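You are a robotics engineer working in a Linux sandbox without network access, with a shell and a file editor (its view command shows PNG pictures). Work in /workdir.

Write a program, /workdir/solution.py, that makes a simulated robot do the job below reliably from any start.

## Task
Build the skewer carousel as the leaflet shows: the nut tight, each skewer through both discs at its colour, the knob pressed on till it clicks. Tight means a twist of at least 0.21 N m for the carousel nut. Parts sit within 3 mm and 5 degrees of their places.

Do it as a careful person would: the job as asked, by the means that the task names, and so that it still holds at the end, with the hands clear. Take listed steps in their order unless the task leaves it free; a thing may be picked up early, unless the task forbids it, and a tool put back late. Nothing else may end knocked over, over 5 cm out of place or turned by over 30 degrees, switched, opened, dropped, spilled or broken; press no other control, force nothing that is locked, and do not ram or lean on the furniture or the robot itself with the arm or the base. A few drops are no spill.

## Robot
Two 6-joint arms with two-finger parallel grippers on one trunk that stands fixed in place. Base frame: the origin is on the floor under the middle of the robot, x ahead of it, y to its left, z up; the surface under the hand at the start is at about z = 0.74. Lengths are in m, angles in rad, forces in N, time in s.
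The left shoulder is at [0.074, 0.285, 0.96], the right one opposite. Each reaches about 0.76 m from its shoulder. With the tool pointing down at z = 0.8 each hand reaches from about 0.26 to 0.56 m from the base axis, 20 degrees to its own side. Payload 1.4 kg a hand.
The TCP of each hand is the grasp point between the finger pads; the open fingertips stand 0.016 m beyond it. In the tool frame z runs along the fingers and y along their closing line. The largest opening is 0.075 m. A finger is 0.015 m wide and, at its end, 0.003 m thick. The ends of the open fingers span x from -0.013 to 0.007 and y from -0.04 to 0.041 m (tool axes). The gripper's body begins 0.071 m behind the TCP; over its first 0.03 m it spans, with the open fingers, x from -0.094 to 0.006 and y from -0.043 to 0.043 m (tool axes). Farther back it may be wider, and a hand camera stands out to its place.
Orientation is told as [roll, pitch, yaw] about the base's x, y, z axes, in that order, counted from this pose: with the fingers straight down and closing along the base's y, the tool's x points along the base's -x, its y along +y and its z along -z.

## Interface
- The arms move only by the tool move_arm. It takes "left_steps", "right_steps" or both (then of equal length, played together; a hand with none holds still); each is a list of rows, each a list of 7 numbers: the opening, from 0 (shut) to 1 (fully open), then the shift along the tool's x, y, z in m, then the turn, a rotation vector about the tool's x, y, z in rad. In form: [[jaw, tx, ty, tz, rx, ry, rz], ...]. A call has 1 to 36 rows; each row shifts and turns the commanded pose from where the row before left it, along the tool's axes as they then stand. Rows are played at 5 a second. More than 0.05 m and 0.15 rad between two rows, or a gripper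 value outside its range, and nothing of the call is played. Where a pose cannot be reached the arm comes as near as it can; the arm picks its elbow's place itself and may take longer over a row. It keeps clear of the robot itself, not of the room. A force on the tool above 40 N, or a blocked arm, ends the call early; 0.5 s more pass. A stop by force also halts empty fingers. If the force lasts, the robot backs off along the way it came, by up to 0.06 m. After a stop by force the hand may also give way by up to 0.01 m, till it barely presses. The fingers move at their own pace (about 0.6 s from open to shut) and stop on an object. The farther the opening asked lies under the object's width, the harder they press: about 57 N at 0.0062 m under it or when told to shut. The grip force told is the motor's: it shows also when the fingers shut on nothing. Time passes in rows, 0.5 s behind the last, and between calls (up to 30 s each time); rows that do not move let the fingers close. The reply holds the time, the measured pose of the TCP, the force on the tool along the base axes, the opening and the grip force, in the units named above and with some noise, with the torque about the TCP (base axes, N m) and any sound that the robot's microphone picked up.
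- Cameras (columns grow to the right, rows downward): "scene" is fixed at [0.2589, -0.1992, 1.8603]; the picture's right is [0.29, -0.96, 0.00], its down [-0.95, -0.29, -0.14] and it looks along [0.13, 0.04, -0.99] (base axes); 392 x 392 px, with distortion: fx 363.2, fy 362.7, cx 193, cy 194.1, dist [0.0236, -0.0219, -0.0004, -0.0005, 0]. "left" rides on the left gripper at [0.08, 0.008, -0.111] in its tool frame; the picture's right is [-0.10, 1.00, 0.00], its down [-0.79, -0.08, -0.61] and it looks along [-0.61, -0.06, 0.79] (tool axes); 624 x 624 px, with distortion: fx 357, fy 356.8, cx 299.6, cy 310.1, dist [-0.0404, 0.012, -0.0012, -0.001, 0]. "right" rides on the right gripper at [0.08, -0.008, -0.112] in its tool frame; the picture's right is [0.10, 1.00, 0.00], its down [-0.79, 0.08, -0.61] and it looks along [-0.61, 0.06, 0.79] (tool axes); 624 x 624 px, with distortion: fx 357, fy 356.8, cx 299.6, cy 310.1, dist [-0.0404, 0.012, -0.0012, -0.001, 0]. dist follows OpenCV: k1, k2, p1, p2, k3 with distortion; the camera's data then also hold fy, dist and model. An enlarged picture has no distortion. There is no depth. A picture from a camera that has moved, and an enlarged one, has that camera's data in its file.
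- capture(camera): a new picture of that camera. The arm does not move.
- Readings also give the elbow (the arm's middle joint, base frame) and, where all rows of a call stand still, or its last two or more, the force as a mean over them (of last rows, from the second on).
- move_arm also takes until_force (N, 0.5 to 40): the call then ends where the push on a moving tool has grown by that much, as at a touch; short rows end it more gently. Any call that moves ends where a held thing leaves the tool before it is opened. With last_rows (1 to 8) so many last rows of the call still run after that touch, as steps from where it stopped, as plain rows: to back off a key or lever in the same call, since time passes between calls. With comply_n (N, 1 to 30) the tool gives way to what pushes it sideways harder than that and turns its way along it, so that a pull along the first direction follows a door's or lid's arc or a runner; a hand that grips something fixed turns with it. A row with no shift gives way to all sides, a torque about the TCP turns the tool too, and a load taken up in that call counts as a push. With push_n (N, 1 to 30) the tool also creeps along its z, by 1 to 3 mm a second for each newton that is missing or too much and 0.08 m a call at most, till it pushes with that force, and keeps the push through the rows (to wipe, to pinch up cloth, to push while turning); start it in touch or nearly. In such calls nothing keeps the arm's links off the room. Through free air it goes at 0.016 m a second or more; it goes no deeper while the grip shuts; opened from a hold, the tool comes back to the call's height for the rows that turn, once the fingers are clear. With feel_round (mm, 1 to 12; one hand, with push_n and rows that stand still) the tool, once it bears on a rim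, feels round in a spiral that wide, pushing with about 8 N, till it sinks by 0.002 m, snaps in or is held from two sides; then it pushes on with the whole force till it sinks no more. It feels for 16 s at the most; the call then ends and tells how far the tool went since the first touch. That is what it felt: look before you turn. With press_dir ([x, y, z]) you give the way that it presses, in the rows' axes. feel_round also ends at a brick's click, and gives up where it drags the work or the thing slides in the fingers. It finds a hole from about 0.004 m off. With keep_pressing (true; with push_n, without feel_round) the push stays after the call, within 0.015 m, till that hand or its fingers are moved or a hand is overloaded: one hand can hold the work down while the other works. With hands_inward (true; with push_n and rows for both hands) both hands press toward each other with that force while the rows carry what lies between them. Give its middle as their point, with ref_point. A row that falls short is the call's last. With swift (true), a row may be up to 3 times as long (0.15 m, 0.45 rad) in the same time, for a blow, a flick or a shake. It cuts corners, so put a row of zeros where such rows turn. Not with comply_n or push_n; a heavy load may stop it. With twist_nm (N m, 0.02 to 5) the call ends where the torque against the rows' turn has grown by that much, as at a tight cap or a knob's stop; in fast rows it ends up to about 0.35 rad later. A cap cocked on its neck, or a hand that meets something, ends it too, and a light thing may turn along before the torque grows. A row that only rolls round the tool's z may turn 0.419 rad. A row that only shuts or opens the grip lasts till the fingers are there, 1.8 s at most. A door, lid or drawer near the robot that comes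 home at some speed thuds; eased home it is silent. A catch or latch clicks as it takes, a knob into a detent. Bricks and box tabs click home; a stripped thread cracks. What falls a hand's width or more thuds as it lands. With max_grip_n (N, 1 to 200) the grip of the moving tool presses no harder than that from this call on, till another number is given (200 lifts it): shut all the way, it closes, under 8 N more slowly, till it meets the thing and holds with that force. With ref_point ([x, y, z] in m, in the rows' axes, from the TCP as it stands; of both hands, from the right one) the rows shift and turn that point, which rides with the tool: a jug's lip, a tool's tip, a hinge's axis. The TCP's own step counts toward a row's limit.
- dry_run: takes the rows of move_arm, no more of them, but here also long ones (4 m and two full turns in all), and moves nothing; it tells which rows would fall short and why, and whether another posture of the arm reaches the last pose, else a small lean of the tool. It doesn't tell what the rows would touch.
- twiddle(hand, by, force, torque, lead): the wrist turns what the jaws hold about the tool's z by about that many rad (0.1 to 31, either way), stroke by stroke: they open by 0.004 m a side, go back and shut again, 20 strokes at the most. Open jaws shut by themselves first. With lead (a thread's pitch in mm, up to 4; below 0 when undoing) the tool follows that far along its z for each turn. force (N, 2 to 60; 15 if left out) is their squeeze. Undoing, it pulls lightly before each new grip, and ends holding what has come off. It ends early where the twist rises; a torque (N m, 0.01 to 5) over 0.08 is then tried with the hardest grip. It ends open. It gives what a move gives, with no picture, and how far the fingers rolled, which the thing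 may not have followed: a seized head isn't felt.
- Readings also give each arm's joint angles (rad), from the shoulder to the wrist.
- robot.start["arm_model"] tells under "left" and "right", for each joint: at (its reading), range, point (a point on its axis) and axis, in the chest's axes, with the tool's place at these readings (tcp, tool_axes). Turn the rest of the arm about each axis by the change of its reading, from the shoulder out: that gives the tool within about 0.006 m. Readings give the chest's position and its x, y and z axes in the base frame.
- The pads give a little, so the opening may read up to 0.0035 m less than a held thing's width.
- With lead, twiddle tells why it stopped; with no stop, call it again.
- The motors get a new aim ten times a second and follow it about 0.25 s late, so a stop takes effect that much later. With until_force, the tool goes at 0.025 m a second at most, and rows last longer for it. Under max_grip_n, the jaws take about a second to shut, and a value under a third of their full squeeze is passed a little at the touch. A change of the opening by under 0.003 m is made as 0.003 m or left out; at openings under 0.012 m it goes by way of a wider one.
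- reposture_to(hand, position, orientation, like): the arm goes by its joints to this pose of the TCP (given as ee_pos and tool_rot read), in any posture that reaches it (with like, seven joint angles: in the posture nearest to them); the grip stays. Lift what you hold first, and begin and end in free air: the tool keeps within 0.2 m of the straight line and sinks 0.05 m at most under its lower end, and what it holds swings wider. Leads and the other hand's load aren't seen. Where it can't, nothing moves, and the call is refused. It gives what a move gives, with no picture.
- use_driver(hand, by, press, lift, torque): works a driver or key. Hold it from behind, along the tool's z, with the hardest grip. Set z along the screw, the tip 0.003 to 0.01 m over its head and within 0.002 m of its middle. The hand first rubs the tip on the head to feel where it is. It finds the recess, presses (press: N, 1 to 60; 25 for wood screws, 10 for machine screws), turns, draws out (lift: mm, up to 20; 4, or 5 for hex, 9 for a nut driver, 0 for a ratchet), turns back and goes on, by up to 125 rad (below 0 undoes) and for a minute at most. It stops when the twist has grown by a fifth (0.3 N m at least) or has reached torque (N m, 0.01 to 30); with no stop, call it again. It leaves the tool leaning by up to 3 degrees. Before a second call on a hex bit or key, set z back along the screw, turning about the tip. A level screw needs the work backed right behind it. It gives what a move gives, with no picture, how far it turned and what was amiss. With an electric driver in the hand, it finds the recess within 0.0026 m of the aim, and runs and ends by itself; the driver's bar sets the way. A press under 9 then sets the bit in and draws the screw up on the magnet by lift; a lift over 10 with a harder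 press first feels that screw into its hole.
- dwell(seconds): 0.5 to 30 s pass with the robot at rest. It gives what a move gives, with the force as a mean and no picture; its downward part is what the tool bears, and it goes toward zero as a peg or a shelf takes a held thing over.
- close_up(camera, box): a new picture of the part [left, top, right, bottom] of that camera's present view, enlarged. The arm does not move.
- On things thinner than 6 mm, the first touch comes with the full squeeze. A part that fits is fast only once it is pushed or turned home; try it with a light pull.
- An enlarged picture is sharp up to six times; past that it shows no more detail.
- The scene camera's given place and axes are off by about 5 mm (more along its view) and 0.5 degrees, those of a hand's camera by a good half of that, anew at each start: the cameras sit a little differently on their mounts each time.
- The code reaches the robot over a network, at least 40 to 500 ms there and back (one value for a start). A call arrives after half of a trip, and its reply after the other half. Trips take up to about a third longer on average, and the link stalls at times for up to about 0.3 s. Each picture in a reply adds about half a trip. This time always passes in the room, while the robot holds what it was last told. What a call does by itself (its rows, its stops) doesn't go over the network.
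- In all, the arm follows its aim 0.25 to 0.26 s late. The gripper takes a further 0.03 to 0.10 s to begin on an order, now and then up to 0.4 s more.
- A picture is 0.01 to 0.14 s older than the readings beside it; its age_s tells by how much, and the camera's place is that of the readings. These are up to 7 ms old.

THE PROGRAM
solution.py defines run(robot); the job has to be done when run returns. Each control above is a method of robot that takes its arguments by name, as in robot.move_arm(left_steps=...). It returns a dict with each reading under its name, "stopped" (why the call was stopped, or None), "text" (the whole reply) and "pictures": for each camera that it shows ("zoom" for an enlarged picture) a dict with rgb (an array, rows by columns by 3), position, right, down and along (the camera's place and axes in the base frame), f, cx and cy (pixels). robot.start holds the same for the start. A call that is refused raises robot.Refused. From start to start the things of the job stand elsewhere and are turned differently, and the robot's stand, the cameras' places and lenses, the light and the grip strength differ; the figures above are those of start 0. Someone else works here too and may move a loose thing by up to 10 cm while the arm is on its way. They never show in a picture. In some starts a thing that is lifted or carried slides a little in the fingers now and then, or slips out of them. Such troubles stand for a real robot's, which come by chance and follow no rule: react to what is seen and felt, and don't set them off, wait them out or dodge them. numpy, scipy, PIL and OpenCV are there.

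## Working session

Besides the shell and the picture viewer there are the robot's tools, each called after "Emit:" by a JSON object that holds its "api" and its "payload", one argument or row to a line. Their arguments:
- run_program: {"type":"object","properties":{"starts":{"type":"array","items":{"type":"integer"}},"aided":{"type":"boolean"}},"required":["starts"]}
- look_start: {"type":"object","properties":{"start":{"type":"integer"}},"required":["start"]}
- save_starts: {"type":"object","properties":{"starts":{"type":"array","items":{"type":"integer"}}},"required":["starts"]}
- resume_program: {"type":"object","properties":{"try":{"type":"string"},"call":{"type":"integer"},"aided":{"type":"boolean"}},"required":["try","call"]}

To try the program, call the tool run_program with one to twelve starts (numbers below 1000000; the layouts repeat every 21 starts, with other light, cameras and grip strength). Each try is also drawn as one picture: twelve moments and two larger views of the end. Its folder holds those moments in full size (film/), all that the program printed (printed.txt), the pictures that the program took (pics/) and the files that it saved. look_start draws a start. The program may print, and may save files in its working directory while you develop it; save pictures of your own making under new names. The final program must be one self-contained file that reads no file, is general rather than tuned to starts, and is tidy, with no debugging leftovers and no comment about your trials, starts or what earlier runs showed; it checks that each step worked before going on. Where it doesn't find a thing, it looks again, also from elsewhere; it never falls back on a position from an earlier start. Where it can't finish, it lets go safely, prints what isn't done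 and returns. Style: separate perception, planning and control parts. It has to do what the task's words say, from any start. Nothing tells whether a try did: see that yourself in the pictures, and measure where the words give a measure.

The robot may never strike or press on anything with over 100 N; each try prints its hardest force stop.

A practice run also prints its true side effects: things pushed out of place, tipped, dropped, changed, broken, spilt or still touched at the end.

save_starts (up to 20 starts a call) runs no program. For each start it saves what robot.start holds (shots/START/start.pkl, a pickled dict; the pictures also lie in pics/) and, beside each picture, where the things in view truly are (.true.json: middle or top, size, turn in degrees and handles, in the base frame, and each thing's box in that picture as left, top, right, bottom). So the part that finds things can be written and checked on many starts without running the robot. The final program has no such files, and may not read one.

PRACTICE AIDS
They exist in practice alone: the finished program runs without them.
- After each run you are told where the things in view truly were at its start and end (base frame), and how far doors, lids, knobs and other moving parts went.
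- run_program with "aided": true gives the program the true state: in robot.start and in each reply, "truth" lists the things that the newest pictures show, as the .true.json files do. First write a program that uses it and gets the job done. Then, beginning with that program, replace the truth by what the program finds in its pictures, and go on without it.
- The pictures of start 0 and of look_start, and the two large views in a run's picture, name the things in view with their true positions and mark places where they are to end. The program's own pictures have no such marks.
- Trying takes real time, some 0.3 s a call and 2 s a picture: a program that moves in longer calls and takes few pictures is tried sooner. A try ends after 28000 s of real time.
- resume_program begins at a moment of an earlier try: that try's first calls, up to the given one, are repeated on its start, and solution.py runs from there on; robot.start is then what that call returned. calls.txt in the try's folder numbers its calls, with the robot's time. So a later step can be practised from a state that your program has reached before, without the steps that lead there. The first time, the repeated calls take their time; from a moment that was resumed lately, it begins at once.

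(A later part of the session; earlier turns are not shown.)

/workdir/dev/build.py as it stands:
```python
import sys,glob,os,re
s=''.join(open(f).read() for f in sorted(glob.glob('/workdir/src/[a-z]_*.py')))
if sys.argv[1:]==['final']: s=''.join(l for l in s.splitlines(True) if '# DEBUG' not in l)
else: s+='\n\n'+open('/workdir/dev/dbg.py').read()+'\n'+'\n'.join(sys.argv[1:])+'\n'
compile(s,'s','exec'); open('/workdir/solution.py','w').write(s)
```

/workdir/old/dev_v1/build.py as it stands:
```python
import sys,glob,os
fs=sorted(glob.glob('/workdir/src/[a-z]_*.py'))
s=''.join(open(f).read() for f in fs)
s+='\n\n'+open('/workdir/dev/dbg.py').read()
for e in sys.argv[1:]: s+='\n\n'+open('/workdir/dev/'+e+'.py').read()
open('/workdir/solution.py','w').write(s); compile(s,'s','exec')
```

```bash
cd /workdir; wc -l src/* dev/dbg.py dev/build.py; cat src/k_handling.py
```

```text
   127 src/a_geometry.py
    74 src/b_arm.py
   335 src/c_fit.py
   170 src/d_parts.py
   174 src/e_map.py
   151 src/f_search.py
   191 src/g_eyes.py
   414 src/h_plan.py
   184 src/i_hand.py
   171 src/j_scout.py
   368 src/k_handling.py
   183 src/l_job.py
    89 dev/dbg.py
     5 dev/build.py
  2636 total


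# ======================================================================================
# Control: taking parts, passing them on and putting them in
# ======================================================================================

class Handling:
    """Moves parts with both hands, looking and feeling at each step.

    origin: where the held part came from. lost: a thing that was not seen where the map has it.
    """

    def __init__(self, world, eyes, hands):
        self.world, self.eyes, self.hands = world, eyes, hands
        self.origin = self.lost = None

    @property
    def holder(self):
        return next((hand for hand in self.hands if hand.load is not None), None)

    @property
    def clicked(self):
        """Whether a click was heard since the last part was brought over its place."""
        return any(sound in hand.heard for hand in self.hands for sound in ('snap', 'click'))

    def sight(self, hand, thing, slack=6 * MM, detail=()):
        """The thing's pose as this hand sees it now."""
        if not self.eyes.look(hand, thing, slack, detail):
            self.lost = thing
            raise Trouble(f'the {thing.part.name} is not where it was')
        return self.world.as_seen(thing)

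    def grip(self, hand, thing, grasp, in_air=False):
        """Closes a hand on a thing, and returns how the thing then sits in it."""
        def short_of(T, distance):
            return T @ grasp @ shift(z=-distance) if in_air else backed(T @ grasp, [distance])[0]

        hand.opening = jaw_room(thing.part)
        hand.travel(short_of(thing.T, HOVER), alone=not in_air)
        hand.glide(short_of(self.sight(hand, thing, 15 * MM), 25 * MM))
        seen = self.sight(hand, thing)
        hand.settle(short_of(seen, 20 * MM), within=MM)
        blocked = hand.sink(seen @ grasp, 11) > 3 * MM
        if not blocked:
            hand.settle(seen @ grasp, within=MM, tries=2)
            hold = inverse(hand.pose) @ seen
            hand.set_jaws(0)
            trace(hand, 'shut', seen @ grasp)  # DEBUG
        self.world.remove(thing)
        if blocked or not hand.grips(thing.part):
            hand.planner.misses.append(seen @ grasp)
            raise Trouble(f'the fingers missed the {thing.part.name}')
        middle = apply(hold, apply(grasp, PAD)[2] * UP)
        return pose(turn_onto(hold[:3, 2], hold[:3, 2] * [1, 0, 1]), middle * [1, 0, 1]) @ pose(p=-middle) @ hold

    def lift(self, hand, least=0.0):
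        """Raises the held part straight up until it is clear of what it stands in or on."""
        heights = np.arange(0, 0.21, 0.005)
        near = self.world.distance((hand.pose @ hand.hold)[:3, 3] + heights[:, None] * UP) < 12 * MM
        hand.glide(shift(z=max(least, heights[near].max(initial=0) + 5 * MM)) @ hand.pose, step=0.008)

    def pick_up(self, things, destination):
        """Takes one of the things, if possible with a hand and grasp that can also put it in."""
        for goal, strict in ((destination, True), (destination, False), (None, True), (None, False)):
            options = []
            for thing, hand in itertools.product(things, self.hands):
                if not options or min(option[1] for option in options) > 1.5:
                    planner = hand.planner if strict else hand.planner.lenient()
                    options.append((*planner.pick(thing, goal), hand, thing))
            grasp, cost, hand, thing = min(options, key=lambda option: option[1])
            if grasp is not None:
                break
        else:
            self.world.remove(things[0])
            raise Trouble(f'no hand can take the {destination.part.name}')
        print('pick', thing.part.name, hand.side, 'direct' if goal else 'HANDOVER', '' if strict else 'LENIENT', 'cost %.1f lean %.0f' % (cost, math.atan2(-grasp[2, 0], -grasp[2, 2]) / DEG), 'at', thing.T[:3, 3] / MM, 'tilt %.0f' % (tilt_of(thing.T) / DEG))  # DEBUG
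        hand.hold = self.grip(hand, thing, grasp)
        hand.load, self.origin = thing.part, hand.pose @ hand.hold
        self.lift(hand, 0.03)
        self.eyes.look_at_load(hand)
        return hand

    def aim(self, hand, destination):
        """Chooses how to turn the held part for its place; tells whether the hand can put it there."""
        for planner in (hand.planner, hand.planner.lenient()):
            costs = planner.placings(destination, inverse(hand.hold)[None])[0]
            if np.isfinite(costs.min()):
                hand.hold = hand.hold @ inverse(hand.load.turns[costs.argmin()])
                return True
        return False

    def hand_over(self, giver, destination):
        """Passes the held part to the other hand, in a grasp that suits its place."""
        taker, part = giver.partner, giver.load
        offer, grasp = taker.planner.meeting(giver.planner, part, giver.hold, destination)
        if offer is None:
            self.put_down(giver)
            raise Trouble(f'the {part.name} needs another grasp')
        giver.travel(offer)
        self.eyes.look_at_load(giver)
        thing = Thing(part, giver.pose @ giver.hold)
        self.world.things.append(thing)
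        giver.load = None
        try:
            hold = self.grip(taker, thing, grasp, in_air=True)
        finally:
            giver.load = part
            if thing in self.world.things:
                self.world.remove(thing)
        giver.let_go(jaw_room(part))
        taker.load, taker.hold = part, hold
        giver.glide(giver.pose @ shift(z=-HOVER))
        giver.rest()
        self.eyes.look_at_load(taker)
        return taker

    def put_down(self, hand):
        """Sets the held part back where it came from, or on a free spot."""
        part = hand.load
        self.eyes.look_at_load(hand)
        tool = hand.planner.lenient().setting_down(part, hand.hold, self.origin)
        if tool is None:
            raise Trouble(f'there is no place for the {part.name}')
        hand.travel(shift(z=HOVER) @ tool)
        for offset in 2 * MM * Gate.OFFSETS[1:]:
            hand.settle(shift(*offset, HOVER - 10 * MM) @ tool, hand.hold[:3, 3])
            if hand.sink(shift(*offset) @ tool, 6) < 15 * MM:
                break
        else:
            raise Trouble(f'the {part.name} does not come down')
        self.world.things.append(Thing(part, hand.pose @ hand.hold))
        hand.let_go(jaw_room(part))
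        hand.glide(backed(hand.pose, [HOVER])[0])

    def line_up(self, hand, destination):
        """Looks how the place and the held part stand to each other."""
        destination.seen = self.sight(hand, destination.foot, 12 * MM, destination.detail) @ destination.place
        if not self.eyes.look_at_load(hand):
            raise Trouble(f'the {hand.load.name} is not seen in the fingers')
        if np.isinf(hand.planner.lenient().placings(destination, inverse(hand.hold)[None])[0, 0]):
            raise Trouble(f'the {hand.load.name} has slid in the fingers')

    def poise(self, hand, destination, gate):
        """Brings the held part just above a gate."""
        above = destination.tool(hand.hold, gate.height + 5 * MM)
        if hand.pose[2, 3] > above[2, 3] + 4 * MM and hand.sink(above, 10, 5 * MM) > 6 * MM:
            raise Trouble(f'something is in the way of the {hand.load.name}')
        hand.settle(above, hand.hold[:3, 3])
        trace(hand, 'gate', above)  # DEBUG

    def wriggle(self, hand, destination):
        """Turns the held part to and fro under a light push, so that its square hole finds the bar."""
        height = destination.height(hand.pose @ hand.hold)
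        poses = [destination.tool(hand.hold, height - min(5, 1.5 * (k + 1)) * MM, 5 * DEG * math.sin(k * math.pi / 6))
                 for k in range(19)]
        stopped = hand.follow(hand.linkage.joints(np.array(poses)))
        if stopped:
            raise Trouble(stopped)

    def pass_gate(self, hand, destination, gate):
        """Lowers the held part through a narrow point; where it is stopped, tries beside or turned."""
        part, depth = hand.load, min(14 * MM, gate.height - hand.load.seat)

        def gets_through():
            return hand.sink(destination.tool(hand.hold, gate.height - depth), gate.force, 2 * MM) < depth / 2

        for k in range(gate.tries):
            if gate is destination.gates[0] and (k or not part.square):
                self.poise(hand, destination, gate)
                self.line_up(hand, destination)
            hold, hand.hold = hand.hold, hand.hold @ gate.correction(hand.hold, k)
            self.poise(hand, destination, gate)
            if gets_through():
                return
            print('BLOCKED at %.1f' % (destination.height(hand.pose @ hand.hold) / MM))  # DEBUG
            if gate.yaw:
                self.wriggle(hand, destination)
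                if gets_through():
                    return
                print('BLOCKED still at %.1f' % (destination.height(hand.pose @ hand.hold) / MM))  # DEBUG
            hand.glide(destination.tool(hand.hold, gate.height + 5 * MM))
            hand.hold = hold
            self.world.loosen(destination.foot, None, 2 * MM, DEG)
        raise Trouble(f'the {part.name} does not go in')

    def lower(self, hand, destination):
        """Takes a part that is past its gates as far down as the hand can."""
        part, height = hand.load, hand.planner.release_height(destination, hand.hold)
        force, step = (11, 5 * MM) if part.square else (8, 3 * MM)
        for _ in range(4):
            short = hand.sink(destination.tool(hand.hold, height), force, step)
            print('release at %.1f planned %.1f seat %.1f' % (destination.height(hand.pose @ hand.hold) / MM, height / MM, part.seat / MM))  # DEBUG
            if height + short < max(height, destination.home) + 5 * MM:
                return
        raise Trouble(f'the {part.name} sticks on its way down')

    def put_in(self, hand, destination):
        """Brings the held part over its place and down, and leaves it there."""
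        hand.travel(destination.foot.T @ destination.place @ shift(z=destination.hover) @ inverse(hand.hold))
        hand.heard = hand.partner.heard = ''
        self.line_up(hand, destination)
        try:
            for gate in destination.gates:
                self.pass_gate(hand, destination, gate)
            self.lower(hand, destination)
        finally:
            self.world.loosen(destination.foot, None, 2 * MM, 2 * DEG)
        self.leave(hand, jaw_room(hand.load))

    def press(self, foot, height):
        """Pushes down on the shaft's top with the shut fingertips, harder and harder, until it clicks."""
        tool, _, hand = min(((*hand.planner.pressing(foot.T @ shift(z=height)), hand) for hand in self.hands),
                            key=lambda option: option[1])
        if tool is None:
            raise Trouble('no hand can press there')
        print('press', hand.side, 'lean %.0f' % (math.atan2(-tool[2, 0], -tool[2, 2]) / DEG))  # DEBUG
        hand.opening = 0.0
        hand.travel(foot.T @ shift(z=height + 30 * MM) @ tool)
        touch = self.sight(hand, foot, 8 * MM) @ shift(z=height) @ tool
        hand.settle(shift(z=5 * MM) @ touch, FINGERTIPS)
        hand.sink(touch, 6, 2 * MM)
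        before = hand.reading('ft_force')[2]
        for _ in range(20):
            depth = touch[2, 3] - hand.pose[2, 3]
            if self.clicked or depth > 10 * MM or hand.reading('ft_force')[2] - before > 30:
                break
            if hand.slide(shift(z=-depth - 2.5 * MM) @ touch, step=1.3 * MM):
                break
            trace(hand, 'press', touch)  # DEBUG
        hand.relax()
        hand.glide(shift(z=30 * MM) @ touch)
        hand.set_jaws(0.03)
        self.world.loosen(foot, None, 2 * MM, DEG)

    def leave(self, hand, opening):
        """Opens the fingers and draws them back."""
        hand.let_go(opening)
        hand.glide(hand.pose @ RETREAT)

    def haul(self, foot, goal):
        """Slides the foot over the table by its shaft."""
        opening = 0.05 if foot.riders else 0.04
        grasp, _, hand = min(((*hand.planner.hauling(foot, goal, opening), hand) for hand in self.hands),
                             key=lambda option: option[1])
        if grasp is None:
            return
        print('haul', hand.side, foot.T[:2, 3] / MM, goal[:2, 3] / MM)  # DEBUG
        hand.opening = opening
        hand.travel(foot.T @ grasp @ RETREAT)
        seen = self.sight(hand, foot, 12 * MM)
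        hand.settle(seen @ grasp @ shift(z=-0.035), within=2 * MM)
        hand.glide(seen @ grasp)
        hand.settle(seen @ grasp, within=1.5 * MM, tries=2)
        hand.set_jaws(0)
        hold = inverse(hand.pose) @ seen
        try:
            if hand.reading('finger_gap') < 6 * MM:
                raise Trouble('the fingers missed the shaft')
            for share in (0.3, 0.6, 1.0):
                hand.glide(shift(*share * (goal - seen)[:2, 3]) @ seen @ inverse(hold), step=0.006)
                trace(hand, 'haul', shift(*share * (goal - seen)[:2, 3]) @ seen @ inverse(hold))  # DEBUG
        finally:
            T = hand.pose @ hold
            self.world.loosen(foot, upright([*T[:2, 3], TABLE], yaw_of(T)), 5 * MM, 3 * DEG)
        self.leave(hand, opening)
        self.sight(hand, foot, 12 * MM, FOOT.detail)

    def come_free(self):
        """Takes both hands off whatever they touch; a part that is still held stays in the fingers."""
        for hand in sorted(self.hands, key=lambda hand: hand.load is not None):
            hand.relax()
            if hand.load is not None and hand.grips(hand.load):
                self.lift(hand)
                continue
            if hand.load is not None:
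                self.world.traces[hand.load] = hand.pose[:3, 3]
            if hand.load is not None or hand.opening == 0:
                hand.let_go(min(hand.reading('finger_gap') + 14 * MM, FULL_OPENING))
            if gap(hand.pose, hand.planner.rest()) > 0.03:
                ways = np.array([hand.pose @ RETREAT, backed(hand.pose, [0.04])[0], hand.pose])
                q = hand.linkage.joints(ways)
                ways, q = ways[hand.linkage.margin(q) > -0.02], q[hand.linkage.margin(q) > -0.02]
                room = hand.planner.beside(hand.partner.solids()).room(q, hand.opening)
                hand.slide(ways[np.minimum(room, 0.01).argmax()])

    def recover(self):
        """Comes free after a trouble. A lost thing leaves the map only once the load is carried clear of it."""
        try:
            self.come_free()
            if self.lost is not None and self.holder is not None:
                self.holder.rest()
        finally:
            if self.lost in self.world.things:
                self.world.remove(self.lost)
            self.lost = None


class Screwing:
    """Runs the nut down its thread, stroke by stroke, and tightens it."""

    SEATED, TIGHT = 0.15, 0.3
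    MOST_TURNS = 9

    def __init__(self, hand, axis, grasp, span, height):
        self.hand, self.axis, self.grasp, self.span, self.height = hand, axis, grasp, span, height
        self.idle = []

    def tool(self, angle, drop=0.0):
        return self.axis @ upright((self.height - drop) * UP, -angle) @ self.grasp

    def angle(self):
        """How far the hand has turned from the beginning of its stroke."""
        return self.span / 2 + wrap(yaw_of(self.tool(0) @ inverse(self.hand.pose)) - self.span / 2)

    def twist(self):
        """The torque about the shaft, less what the readings show while the nut runs free."""
        hand = self.hand
        lever = hand.pose[:3, 3] - self.axis[:3, 3]
        torque = hand.reading('ft_torque')[2] + np.cross(lever, hand.reading('ft_force'))[2]
        return torque - (np.median(self.idle) if self.idle else 0.0)

    def turn(self, by, pace, **options):
        """Turns the held nut on; tells whether the twist ended that."""
        start = self.angle()
        angles = np.linspace(start, min(start + by, self.span), 2 + int(by / pace))[1:]
        poses = np.array([self.tool(a, (a - start) * PITCH / math.tau) for a in angles])
        stopped = self.hand.follow(self.hand.linkage.joints(poses), **options)
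        if stopped and 'torque' not in stopped:
            raise Trouble(stopped)
        self.height = max(NUT.seat, self.height - (self.angle() - start) * PITCH / math.tau)
        trace(self.hand, 'turn %.0f h %.1f twist %.2f' % (self.angle() / DEG, self.height / MM, self.twist()), self.tool(self.angle()))  # DEBUG
        return bool(stopped)

    def take_hold(self):
        hand = self.hand
        hand.settle(self.tool(0, 0.5 * MM), within=1.2 * MM, tries=2)
        hand.set_jaws(0)
        if not hand.grips(NUT):
            raise Trouble('the fingers missed the nut')

    def swing_back(self):
        hand = self.hand
        hand.let_go(jaw_room(NUT))
        angles = np.linspace(self.angle(), 0, 2 + int(abs(self.angle()) / 0.13))[1:]
        stopped = hand.follow(hand.linkage.joints(np.array([self.tool(a) for a in angles])))
        if stopped:
            raise Trouble(stopped)

    def run(self):
        """Returns the twist that the nut got; the hand still holds it then."""
        seated = False
        for _ in range(int(self.MOST_TURNS * math.tau / self.span)):
            self.take_hold()
            if not seated:
                pace = 0.13 if self.height > NUT.seat + 1.5 * MM else 0.07
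                seated = self.turn(self.span, pace, twist_nm=self.SEATED)
                if not seated:
                    self.idle.append(self.twist() + (np.median(self.idle) if self.idle else 0.0))
            elif self.turn(min(self.span, 45 * DEG), 0.02, twist_nm=self.TIGHT):
                for _ in range(4):
                    if self.twist() < self.TIGHT:
                        self.turn(3 * DEG, 0.03)
                if self.twist() > self.TIGHT - 0.04:
                    return self.twist()
            else:
                seated = self.twist() > self.SEATED
            self.swing_back()
        raise Trouble('the nut does not get tight')
```

```bash
cd /workdir; cat src/l_job.py; cat dev/dbg.py; cat dev/build.py
```

```text
# ======================================================================================
# The job
# ======================================================================================

class Job:
    """The leaflet's steps; each is checked, and tried again where it went wrong."""

    ATTEMPTS = 7

    def __init__(self, robot):
        self.robot, self.world = robot, Map(robot.start)
        self.hands = left, right = [Hand(robot, side, self.world) for side in ('left', 'right')]
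        left.partner, right.partner = right, left
        self.foot = Thing(FOOT, level=TABLE)
        self.eyes = Eyes(robot, self.world)
        self.scout = Scout(self.world, self.eyes, self.hands, self.foot)
        self.handling = Handling(self.world, self.eyes, self.hands)
        self.destination, self.lower_yaw, self.done = None, 0.0, 0

    def steps(self):
        return ([('find the parts', self.survey)]
                + [(f'put the {part.name} on', self.install, part) for part in STACK + [NUT]]
                + [('tighten the nut', self.tighten), ('find the holes', self.find_holes)]
                + [(f'put {part.name} {k + 1} in', self.install, part) for part in SKEWERS for k in range(4)]
                + [('put the knob on', self.install, KNOB), ('press the knob till it clicks', self.press_knob)])

    def survey(self):
        self.world.floor = BOARD + STUD_TOP
        for hand in self.hands:
            hand.rest()
            self.eyes.check_fingers(hand)
        self.scout.find([FOOT] + KIT)
        self.scout.need(FOOT)

    def fetch_foot(self):
        """Makes sure that the foot is in the map, and within easy reach of both arms."""
        self.scout.need(FOOT)
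        if self.handling.holder is None:
            goal = handy_spot(self.world, self.foot, np.array([hand.linkage.base for hand in self.hands]))
            if goal is not None:
                self.handling.haul(self.foot, goal)

    def place_for(self, part):
        """The shaft; or, for a skewer, the farthest free hole of its colour."""
        if part not in SKEWERS:
            return np.eye(4)
        places = [skewer_place(hole, self.lower_yaw) for hole in range(SKEWERS.index(part), 8, 2)]
        free = [P for P in places if all(norm((P - T)[:2, 3]) > 0.02 for _, T in self.foot.riders)]
        return max(free, key=lambda P: (self.foot.T @ P)[0, 3])

    def choices(self, destination):
        """The things to choose from for a place; only the one that is stuck there, if one is."""
        things, place = self.scout.need(destination.part), self.foot.T @ destination.place
        return [thing for thing in things if norm((thing.T - place)[:2, 3]) < 0.015] or things

    def inspect(self, part, place, rise, hand=None):
        """Where a part sits on the foot, as seen by this hand or else from two other sides; None if not there."""
        for bearing in ([None] if hand else []) + [-30 * DEG, 30 * DEG]:
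            if bearing is not None:
                middle = apply(self.foot.T @ place, UP * (rise + part.shape.height) / 2)
                hand = self.scout.face(middle, bearing, distance=0.24)
            self.handling.sight(hand, self.foot, 8 * MM)
            T = self.eyes.look_at_rider(hand, self.foot, part, place, min(rise, 8 * MM) if bearing is None else rise)
            if T is not None:
                return T
        return None

    def confirm(self, destination, hand=None):
        """Looks whether the part has gone to its place, and enters in the map where it is."""
        part, home, riders = destination.part, destination.home, self.foot.riders
        self.foot.set_riders(riders + [(part, destination.place @ shift(z=home))])
        try:
            T = self.inspect(part, destination.place @ shift(z=home), destination.entry - home, hand)
        finally:
            self.foot.set_riders(riders)
        destination.seen = None
        if T is None:
            raise Trouble(f'the {part.name} is not at its place')
        height = difference(destination.place, T)[2]
        if height > home + (4 if part.square else 8) * MM:
            self.world.things.append(Thing(part, self.foot.T @ T))
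            raise Trouble(f'the {part.name} sits too high')
        self.foot.set_riders(riders + [(part, destination.place @ shift(z=height if part is NUT else home))])

    def install(self, part):
        handling, hand = self.handling, None
        self.fetch_foot()
        destination = self.destination = self.destination or Destination(part, self.foot, self.place_for(part))
        if handling.holder is not None or destination.seen is None:
            hand = handling.holder or handling.pick_up(self.choices(destination), destination)
            if not handling.aim(hand, destination):
                hand = handling.hand_over(hand, destination)
                if not handling.aim(hand, destination):
                    raise Trouble(f'the {part.name} sits badly in the fingers')
            handling.put_in(hand, destination)
        self.confirm(destination, hand)
        self.destination = None

    def measure_nut(self, hand=None):
        """Finds how high the nut sits."""
        T = self.inspect(NUT, shift(z=NUT.seat), THREAD_TOP + 8 * MM - NUT.seat, hand)
        if T is None:
            raise Trouble('the nut is not seen on the shaft')
        self.foot.set_riders(self.foot.riders[:-1] + [(NUT, shift(z=T[2, 3]))])
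        return T[2, 3]

    def tighten(self):
        self.fetch_foot()
        seat = self.foot.T @ shift(z=NUT.seat)
        grasp, span, cost, hand = min(((*hand.planner.sweep(seat), hand) for hand in self.hands), key=lambda o: o[2])
        if np.isinf(cost):
            raise Trouble('no hand can turn the nut')
        print('sweep', hand.side, 'span %.0f lean %.0f cost %.1f' % (span / DEG, math.atan2(-grasp[2, 0], -grasp[2, 2]) / DEG, cost))  # DEBUG
        hand.opening = jaw_room(NUT)
        hand.travel(seat @ pose(rot_z(-span / 2)) @ grasp @ RETREAT)
        seen = self.handling.sight(hand, self.foot, 8 * MM, FOOT.detail)
        T = self.eyes.look_at_rider(hand, self.foot, NUT, shift(z=NUT.seat), THREAD_TOP + 8 * MM - NUT.seat)
        screwing = Screwing(hand, seen, grasp, span, (self.foot.riders[-1][1] if T is None else T)[2, 3])
        hand.settle(screwing.tool(span / 2) @ shift(z=-0.025), within=1.5 * MM)
        hand.glide(screwing.tool(span / 2))
        try:
            screwing.swing_back()
            twist = screwing.run()
        finally:
            self.foot.set_riders(self.foot.riders[:-1] + [(NUT, shift(z=screwing.height))])
            self.world.loosen(self.foot, None, 2 * MM, 3 * DEG)
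        self.handling.leave(hand, jaw_room(NUT))
        if self.measure_nut(hand) > NUT.seat + 2.5 * MM:
            raise Trouble('the nut binds above its seat')
        print(f'The nut is tight: {twist:.2f} N m.')

    def find_holes(self):
        """Measures how the lower disc is turned against the upper one."""
        self.scout.need(FOOT)
        T = self.inspect(SILVER_DISC, shift(z=SILVER_DISC.seat), 0.0)
        self.lower_yaw = 0.0 if T is None else yaw_of(T)

    def press_knob(self):
        if not self.handling.clicked:
            self.fetch_foot()
            self.handling.press(self.foot, KNOB.seat + KNOB.shape.height)
        if not self.handling.clicked:
            raise Trouble('the knob does not click')

    def attempt(self, name, step, *arguments):
        """Tells whether the step could be done."""
        for k in range(self.ATTEMPTS):
            try:
                if k:
                    self.handling.recover()
                if k in (3, 5) and self.handling.holder is not None:
                    self.destination.seen = None
                    self.handling.put_down(self.handling.holder)
                step(*arguments)
                return True
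            except (Trouble, self.robot.Refused) as trouble:
                print(f'Trouble at "{name}": {trouble}')
                failed(self)  # DEBUG
        return False

    def withdraw(self):
        """Sets down what is still held and takes both hands away."""
        if self.handling.holder is not None:
            self.handling.put_down(self.handling.holder)
        for hand in sorted(self.hands, key=lambda hand: -gap(hand.pose, hand.planner.rest())):
            hand.rest()

    def run(self):
        steps = self.steps()
        while self.done < len(steps) and self.attempt(*steps[self.done]):
            self.done += 1
            progress(self, steps[self.done - 1][0])  # DEBUG
        if self.done < len(steps):
            self.attempt('come free', self.handling.come_free)
        self.attempt('withdraw', self.withdraw)
        left = [step[0] for step in steps[self.done:]]
        print('Not done: ' + '; '.join(left) if left else 'The carousel is built.')


def run(robot):
    Job(robot).run()
import sys,pickle,os,time,traceback,builtins; sys.path.insert(0,'/workdir/dev')
from viz import *
np.set_printoptions(precision=1,suppress=True,linewidth=200)
_n=[0]; _seen={}; _t0=time.time(); _log=[None]; STOP_AT=None; MAX_FAILS=12; _fails=[0]
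def print(*a):
    if __name__=='__main__' and not os.path.exists('solution.py') or os.getcwd()=='/workdir': return builtins.print(*a)
    if _log[0] is None: _log[0]=open('log.txt','w')
    builtins.print(*a,file=_log[0],flush=True)
def truths(L,name): return [t for t in L if name.split()[-1] in t['name'] and name.split()[0] in t['name']]
def debug(eyes,pictures,shape,fit,label,change=None):
    picture=pictures[0]; _n[0]+=1; W=eyes.camera(picture)@fit.T; mid=apply(W,[0,0,shape.height/2]); s=''
    T=truths(picture.truth,label.split(' ',1)[1])
    if T:
        t=min(T,key=lambda t:norm(mid-t['centre'])); s='err %s yaw %.1f true tilt %d'%((mid-t['centre'])*1000,wrap(yaw_of(W)/DEG-t['yaw'],90),t['tilt'])
    else: s='at %s'%(mid*1000)
    if change is not None: s+=' change %s %s'%(change[:3]*1000,change[3:]/DEG)
    print('  [%d c%d %s] %s %.2f tilt %.1f %s'%(_n[0],getattr(eyes.robot,'n',0),picture.side[0],label,fit.score,tilt_of(W)/DEG,s))
    ims=[]
    for picture in pictures:
        im=bright(picture.rgb); scr=[(b,inverse(eyes.world.calibrations[picture.side].lens)) for b in hand_blocks(picture.opening)]
        draw(im,Outline(picture,shape,fit.T,scr,pitch=11).pixels); ims.append(im)
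    im=ims[0]
    if len(ims)>1: im[:260,-260:]=cv2.resize(ims[1],(260,260),interpolation=cv2.INTER_AREA)
    cv2.putText(im,'%d %s %.2f'%(_n[0],label,fit.score),(5,615),0,.9,(0,255,255),2)
    os.makedirs('dbg',exist_ok=True); cv2.imwrite('dbg/%03d.jpg'%_n[0],im)
    if not label.startswith(('first','found')): pickle.dump((label,shape.__dict__|{'covers':[]},fit.T,[{k:v for k,v in slim(p,eyes).items() if k not in('clear',)}|{'rgb':cv2.imencode('.jpg',p.rgb,[1,96])[1]} for p in pictures]),open('dbg/%03d.pkl'%_n[0],'wb'))
def trace(hand,label,goal):
    p=apply(hand.pose,PAD)-apply(goal,PAD); r=hand.reply
    print('    c%d %s %s off %s rot %.1f F %s Mz %.2f gap %.1f%s'%(hand.robot.n,hand.side[0],label,p*1000,norm(difference(goal,hand.pose)[3:])/DEG,np.array(hand.reading('ft_force')),hand.reading('ft_torque')[2],hand.reading('finger_gap')*1000,' STOP' if r['stopped'] else ''))
def progress(job,name):
    print('DONE',job.done,name,'call',job.robot.n,'t=%.0f real %.0f'%(max(h.reply['clock'] for h in job.hands),time.time()-_t0))
    if job.done==1: pickle.dump(([slim(p,job.eyes) for p in job.scout.glances],list(_seen.values())),open('glances.pkl','wb'))
    job.scout.glances=[]; job.scout.views=None
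    checkpoint(job.robot,job.done,job)
    if job.done==STOP_AT: raise Stop
class Stop(Exception): pass
def failed(job):
    print('   at call',job.robot.n,' < '.join(f.name for f in traceback.extract_tb(sys.exc_info()[2])[::-1])); _fails[0]+=1
    if _fails[0]>=MAX_FAILS: raise Stop
def slim(p,eyes):
    d={k:v for k,v in p.__dict__.items() if k not in('_tones','partner','load')}; d['guess']=eyes.camera(p); d['lens']=eyes.world.calibrations[p.side].lens; return d
def keep(kind,name,hint,pictures,eyes):
    if name in('knob','nut'): os.makedirs('keep',exist_ok=True); pickle.dump((name,hint,[slim(p,eyes) for p in pictures]),open('keep/%s_%03d.pkl'%(kind,_n[0]),'wb'))
class Counted:
    def __init__(s,robot,n=0): s._r=robot; s.n=n; s.start=robot.start; s.Refused=robot.Refused
    def __getattr__(s,name):
        f=getattr(s._r,name)
        def call(**kw):
            s.n+=1; r=f(**kw)
            for t in r.get('truth',[]): _seen[t['name'] if 'skewer' not in t['name'] or 'disc' in t['name'] else (t['name'],round(t['centre'][0],2))]=t
            if r.get('heard'): print('   HEARD',r['heard'],'at call',s.n,'t=%.0f'%r['clock'])
            L=[l for l in r.get('text','').split('\n') if l and not l.startswith(('left_','right_','left joints','right joints','chest','clock','truth','heard','stops so far')) and 'as was asked' not in l and 'torque grew' not in l]
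            if L and name not in('close_up','capture'): print('   TEXT call',s.n,' | '.join(L)[:300])
            return r
        return call
def _named(): return {v.name:v for v in globals().values() if isinstance(v,Part)}
def checkpoint(robot,name,state):
    class P(pickle.Pickler):
        def persistent_id(s,o):
            if isinstance(o,Counted): return ('robot',)
            if isinstance(o,Part): return ('part',o.name)
            if isinstance(o,Overview): return ('none',)
            if isinstance(o,Shape):
                for p in _named().values():
                    if p.shape is o: return ('shape',p.name)
                    if p.shown is o: return ('shown',p.name)
            if isinstance(o,type) and globals().get(o.__name__) is o: return ('class',o.__name__)
        def reducer_override(s,o):
            if isinstance(o,Picture): o._tones={}
            return NotImplemented
    for h in state.hands: h.reply={k:v for k,v in h.reply.items() if k!='pictures'}
    P(open('cp_%s.pkl'%name,'wb')).dump((robot.n,state))
def restore(robot,run,name):
    robot=Counted(robot) if robot else None
    class U(pickle.Unpickler):
        def persistent_load(s,p): return robot if p[0]=='robot' else None if p[0]=='none' else _named()[p[1]] if p[0]=='part' else getattr(_named()[p[1]],p[0]) if p[0] in('shape','shown') else globals()[p[1]]
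    n,state=U(open(rundir(run)+'/cp_%s.pkl'%name,'rb')).load()
    if robot: robot.n=n
    state.foot.set_riders(state.foot.riders)
    state.handling.__dict__.setdefault('lost',None)
    for h in state.hands: h.planner.__dict__.setdefault('misses',[])
    return state
RESUME=None
def run(robot):
    job=restore(robot,*RESUME) if RESUME else Job(Counted(robot))
    try: job.run()
    except Stop: print('STOPPED')
    except Exception: print(traceback.format_exc())
    builtins.print('steps done',job.done,'fails',_fails[0],'calls',job.robot.n,'real %.0f cpu %.0f MB %.0f'%(time.time()-_t0,time.process_time(),__import__('resource').getrusage(0).ru_maxrss/1000))
import sys,glob,os,re
s=''.join(open(f).read() for f in sorted(glob.glob('/workdir/src/[a-z]_*.py')))
if sys.argv[1:]==['final']: s=''.join(l for l in s.splitlines(True) if '# DEBUG' not in l)
else: s+='\n\n'+open('/workdir/dev/dbg.py').read()+'\n'+'\n'.join(sys.argv[1:])+'\n'
compile(s,'s','exec'); open('/workdir/solution.py','w').write(s)
```

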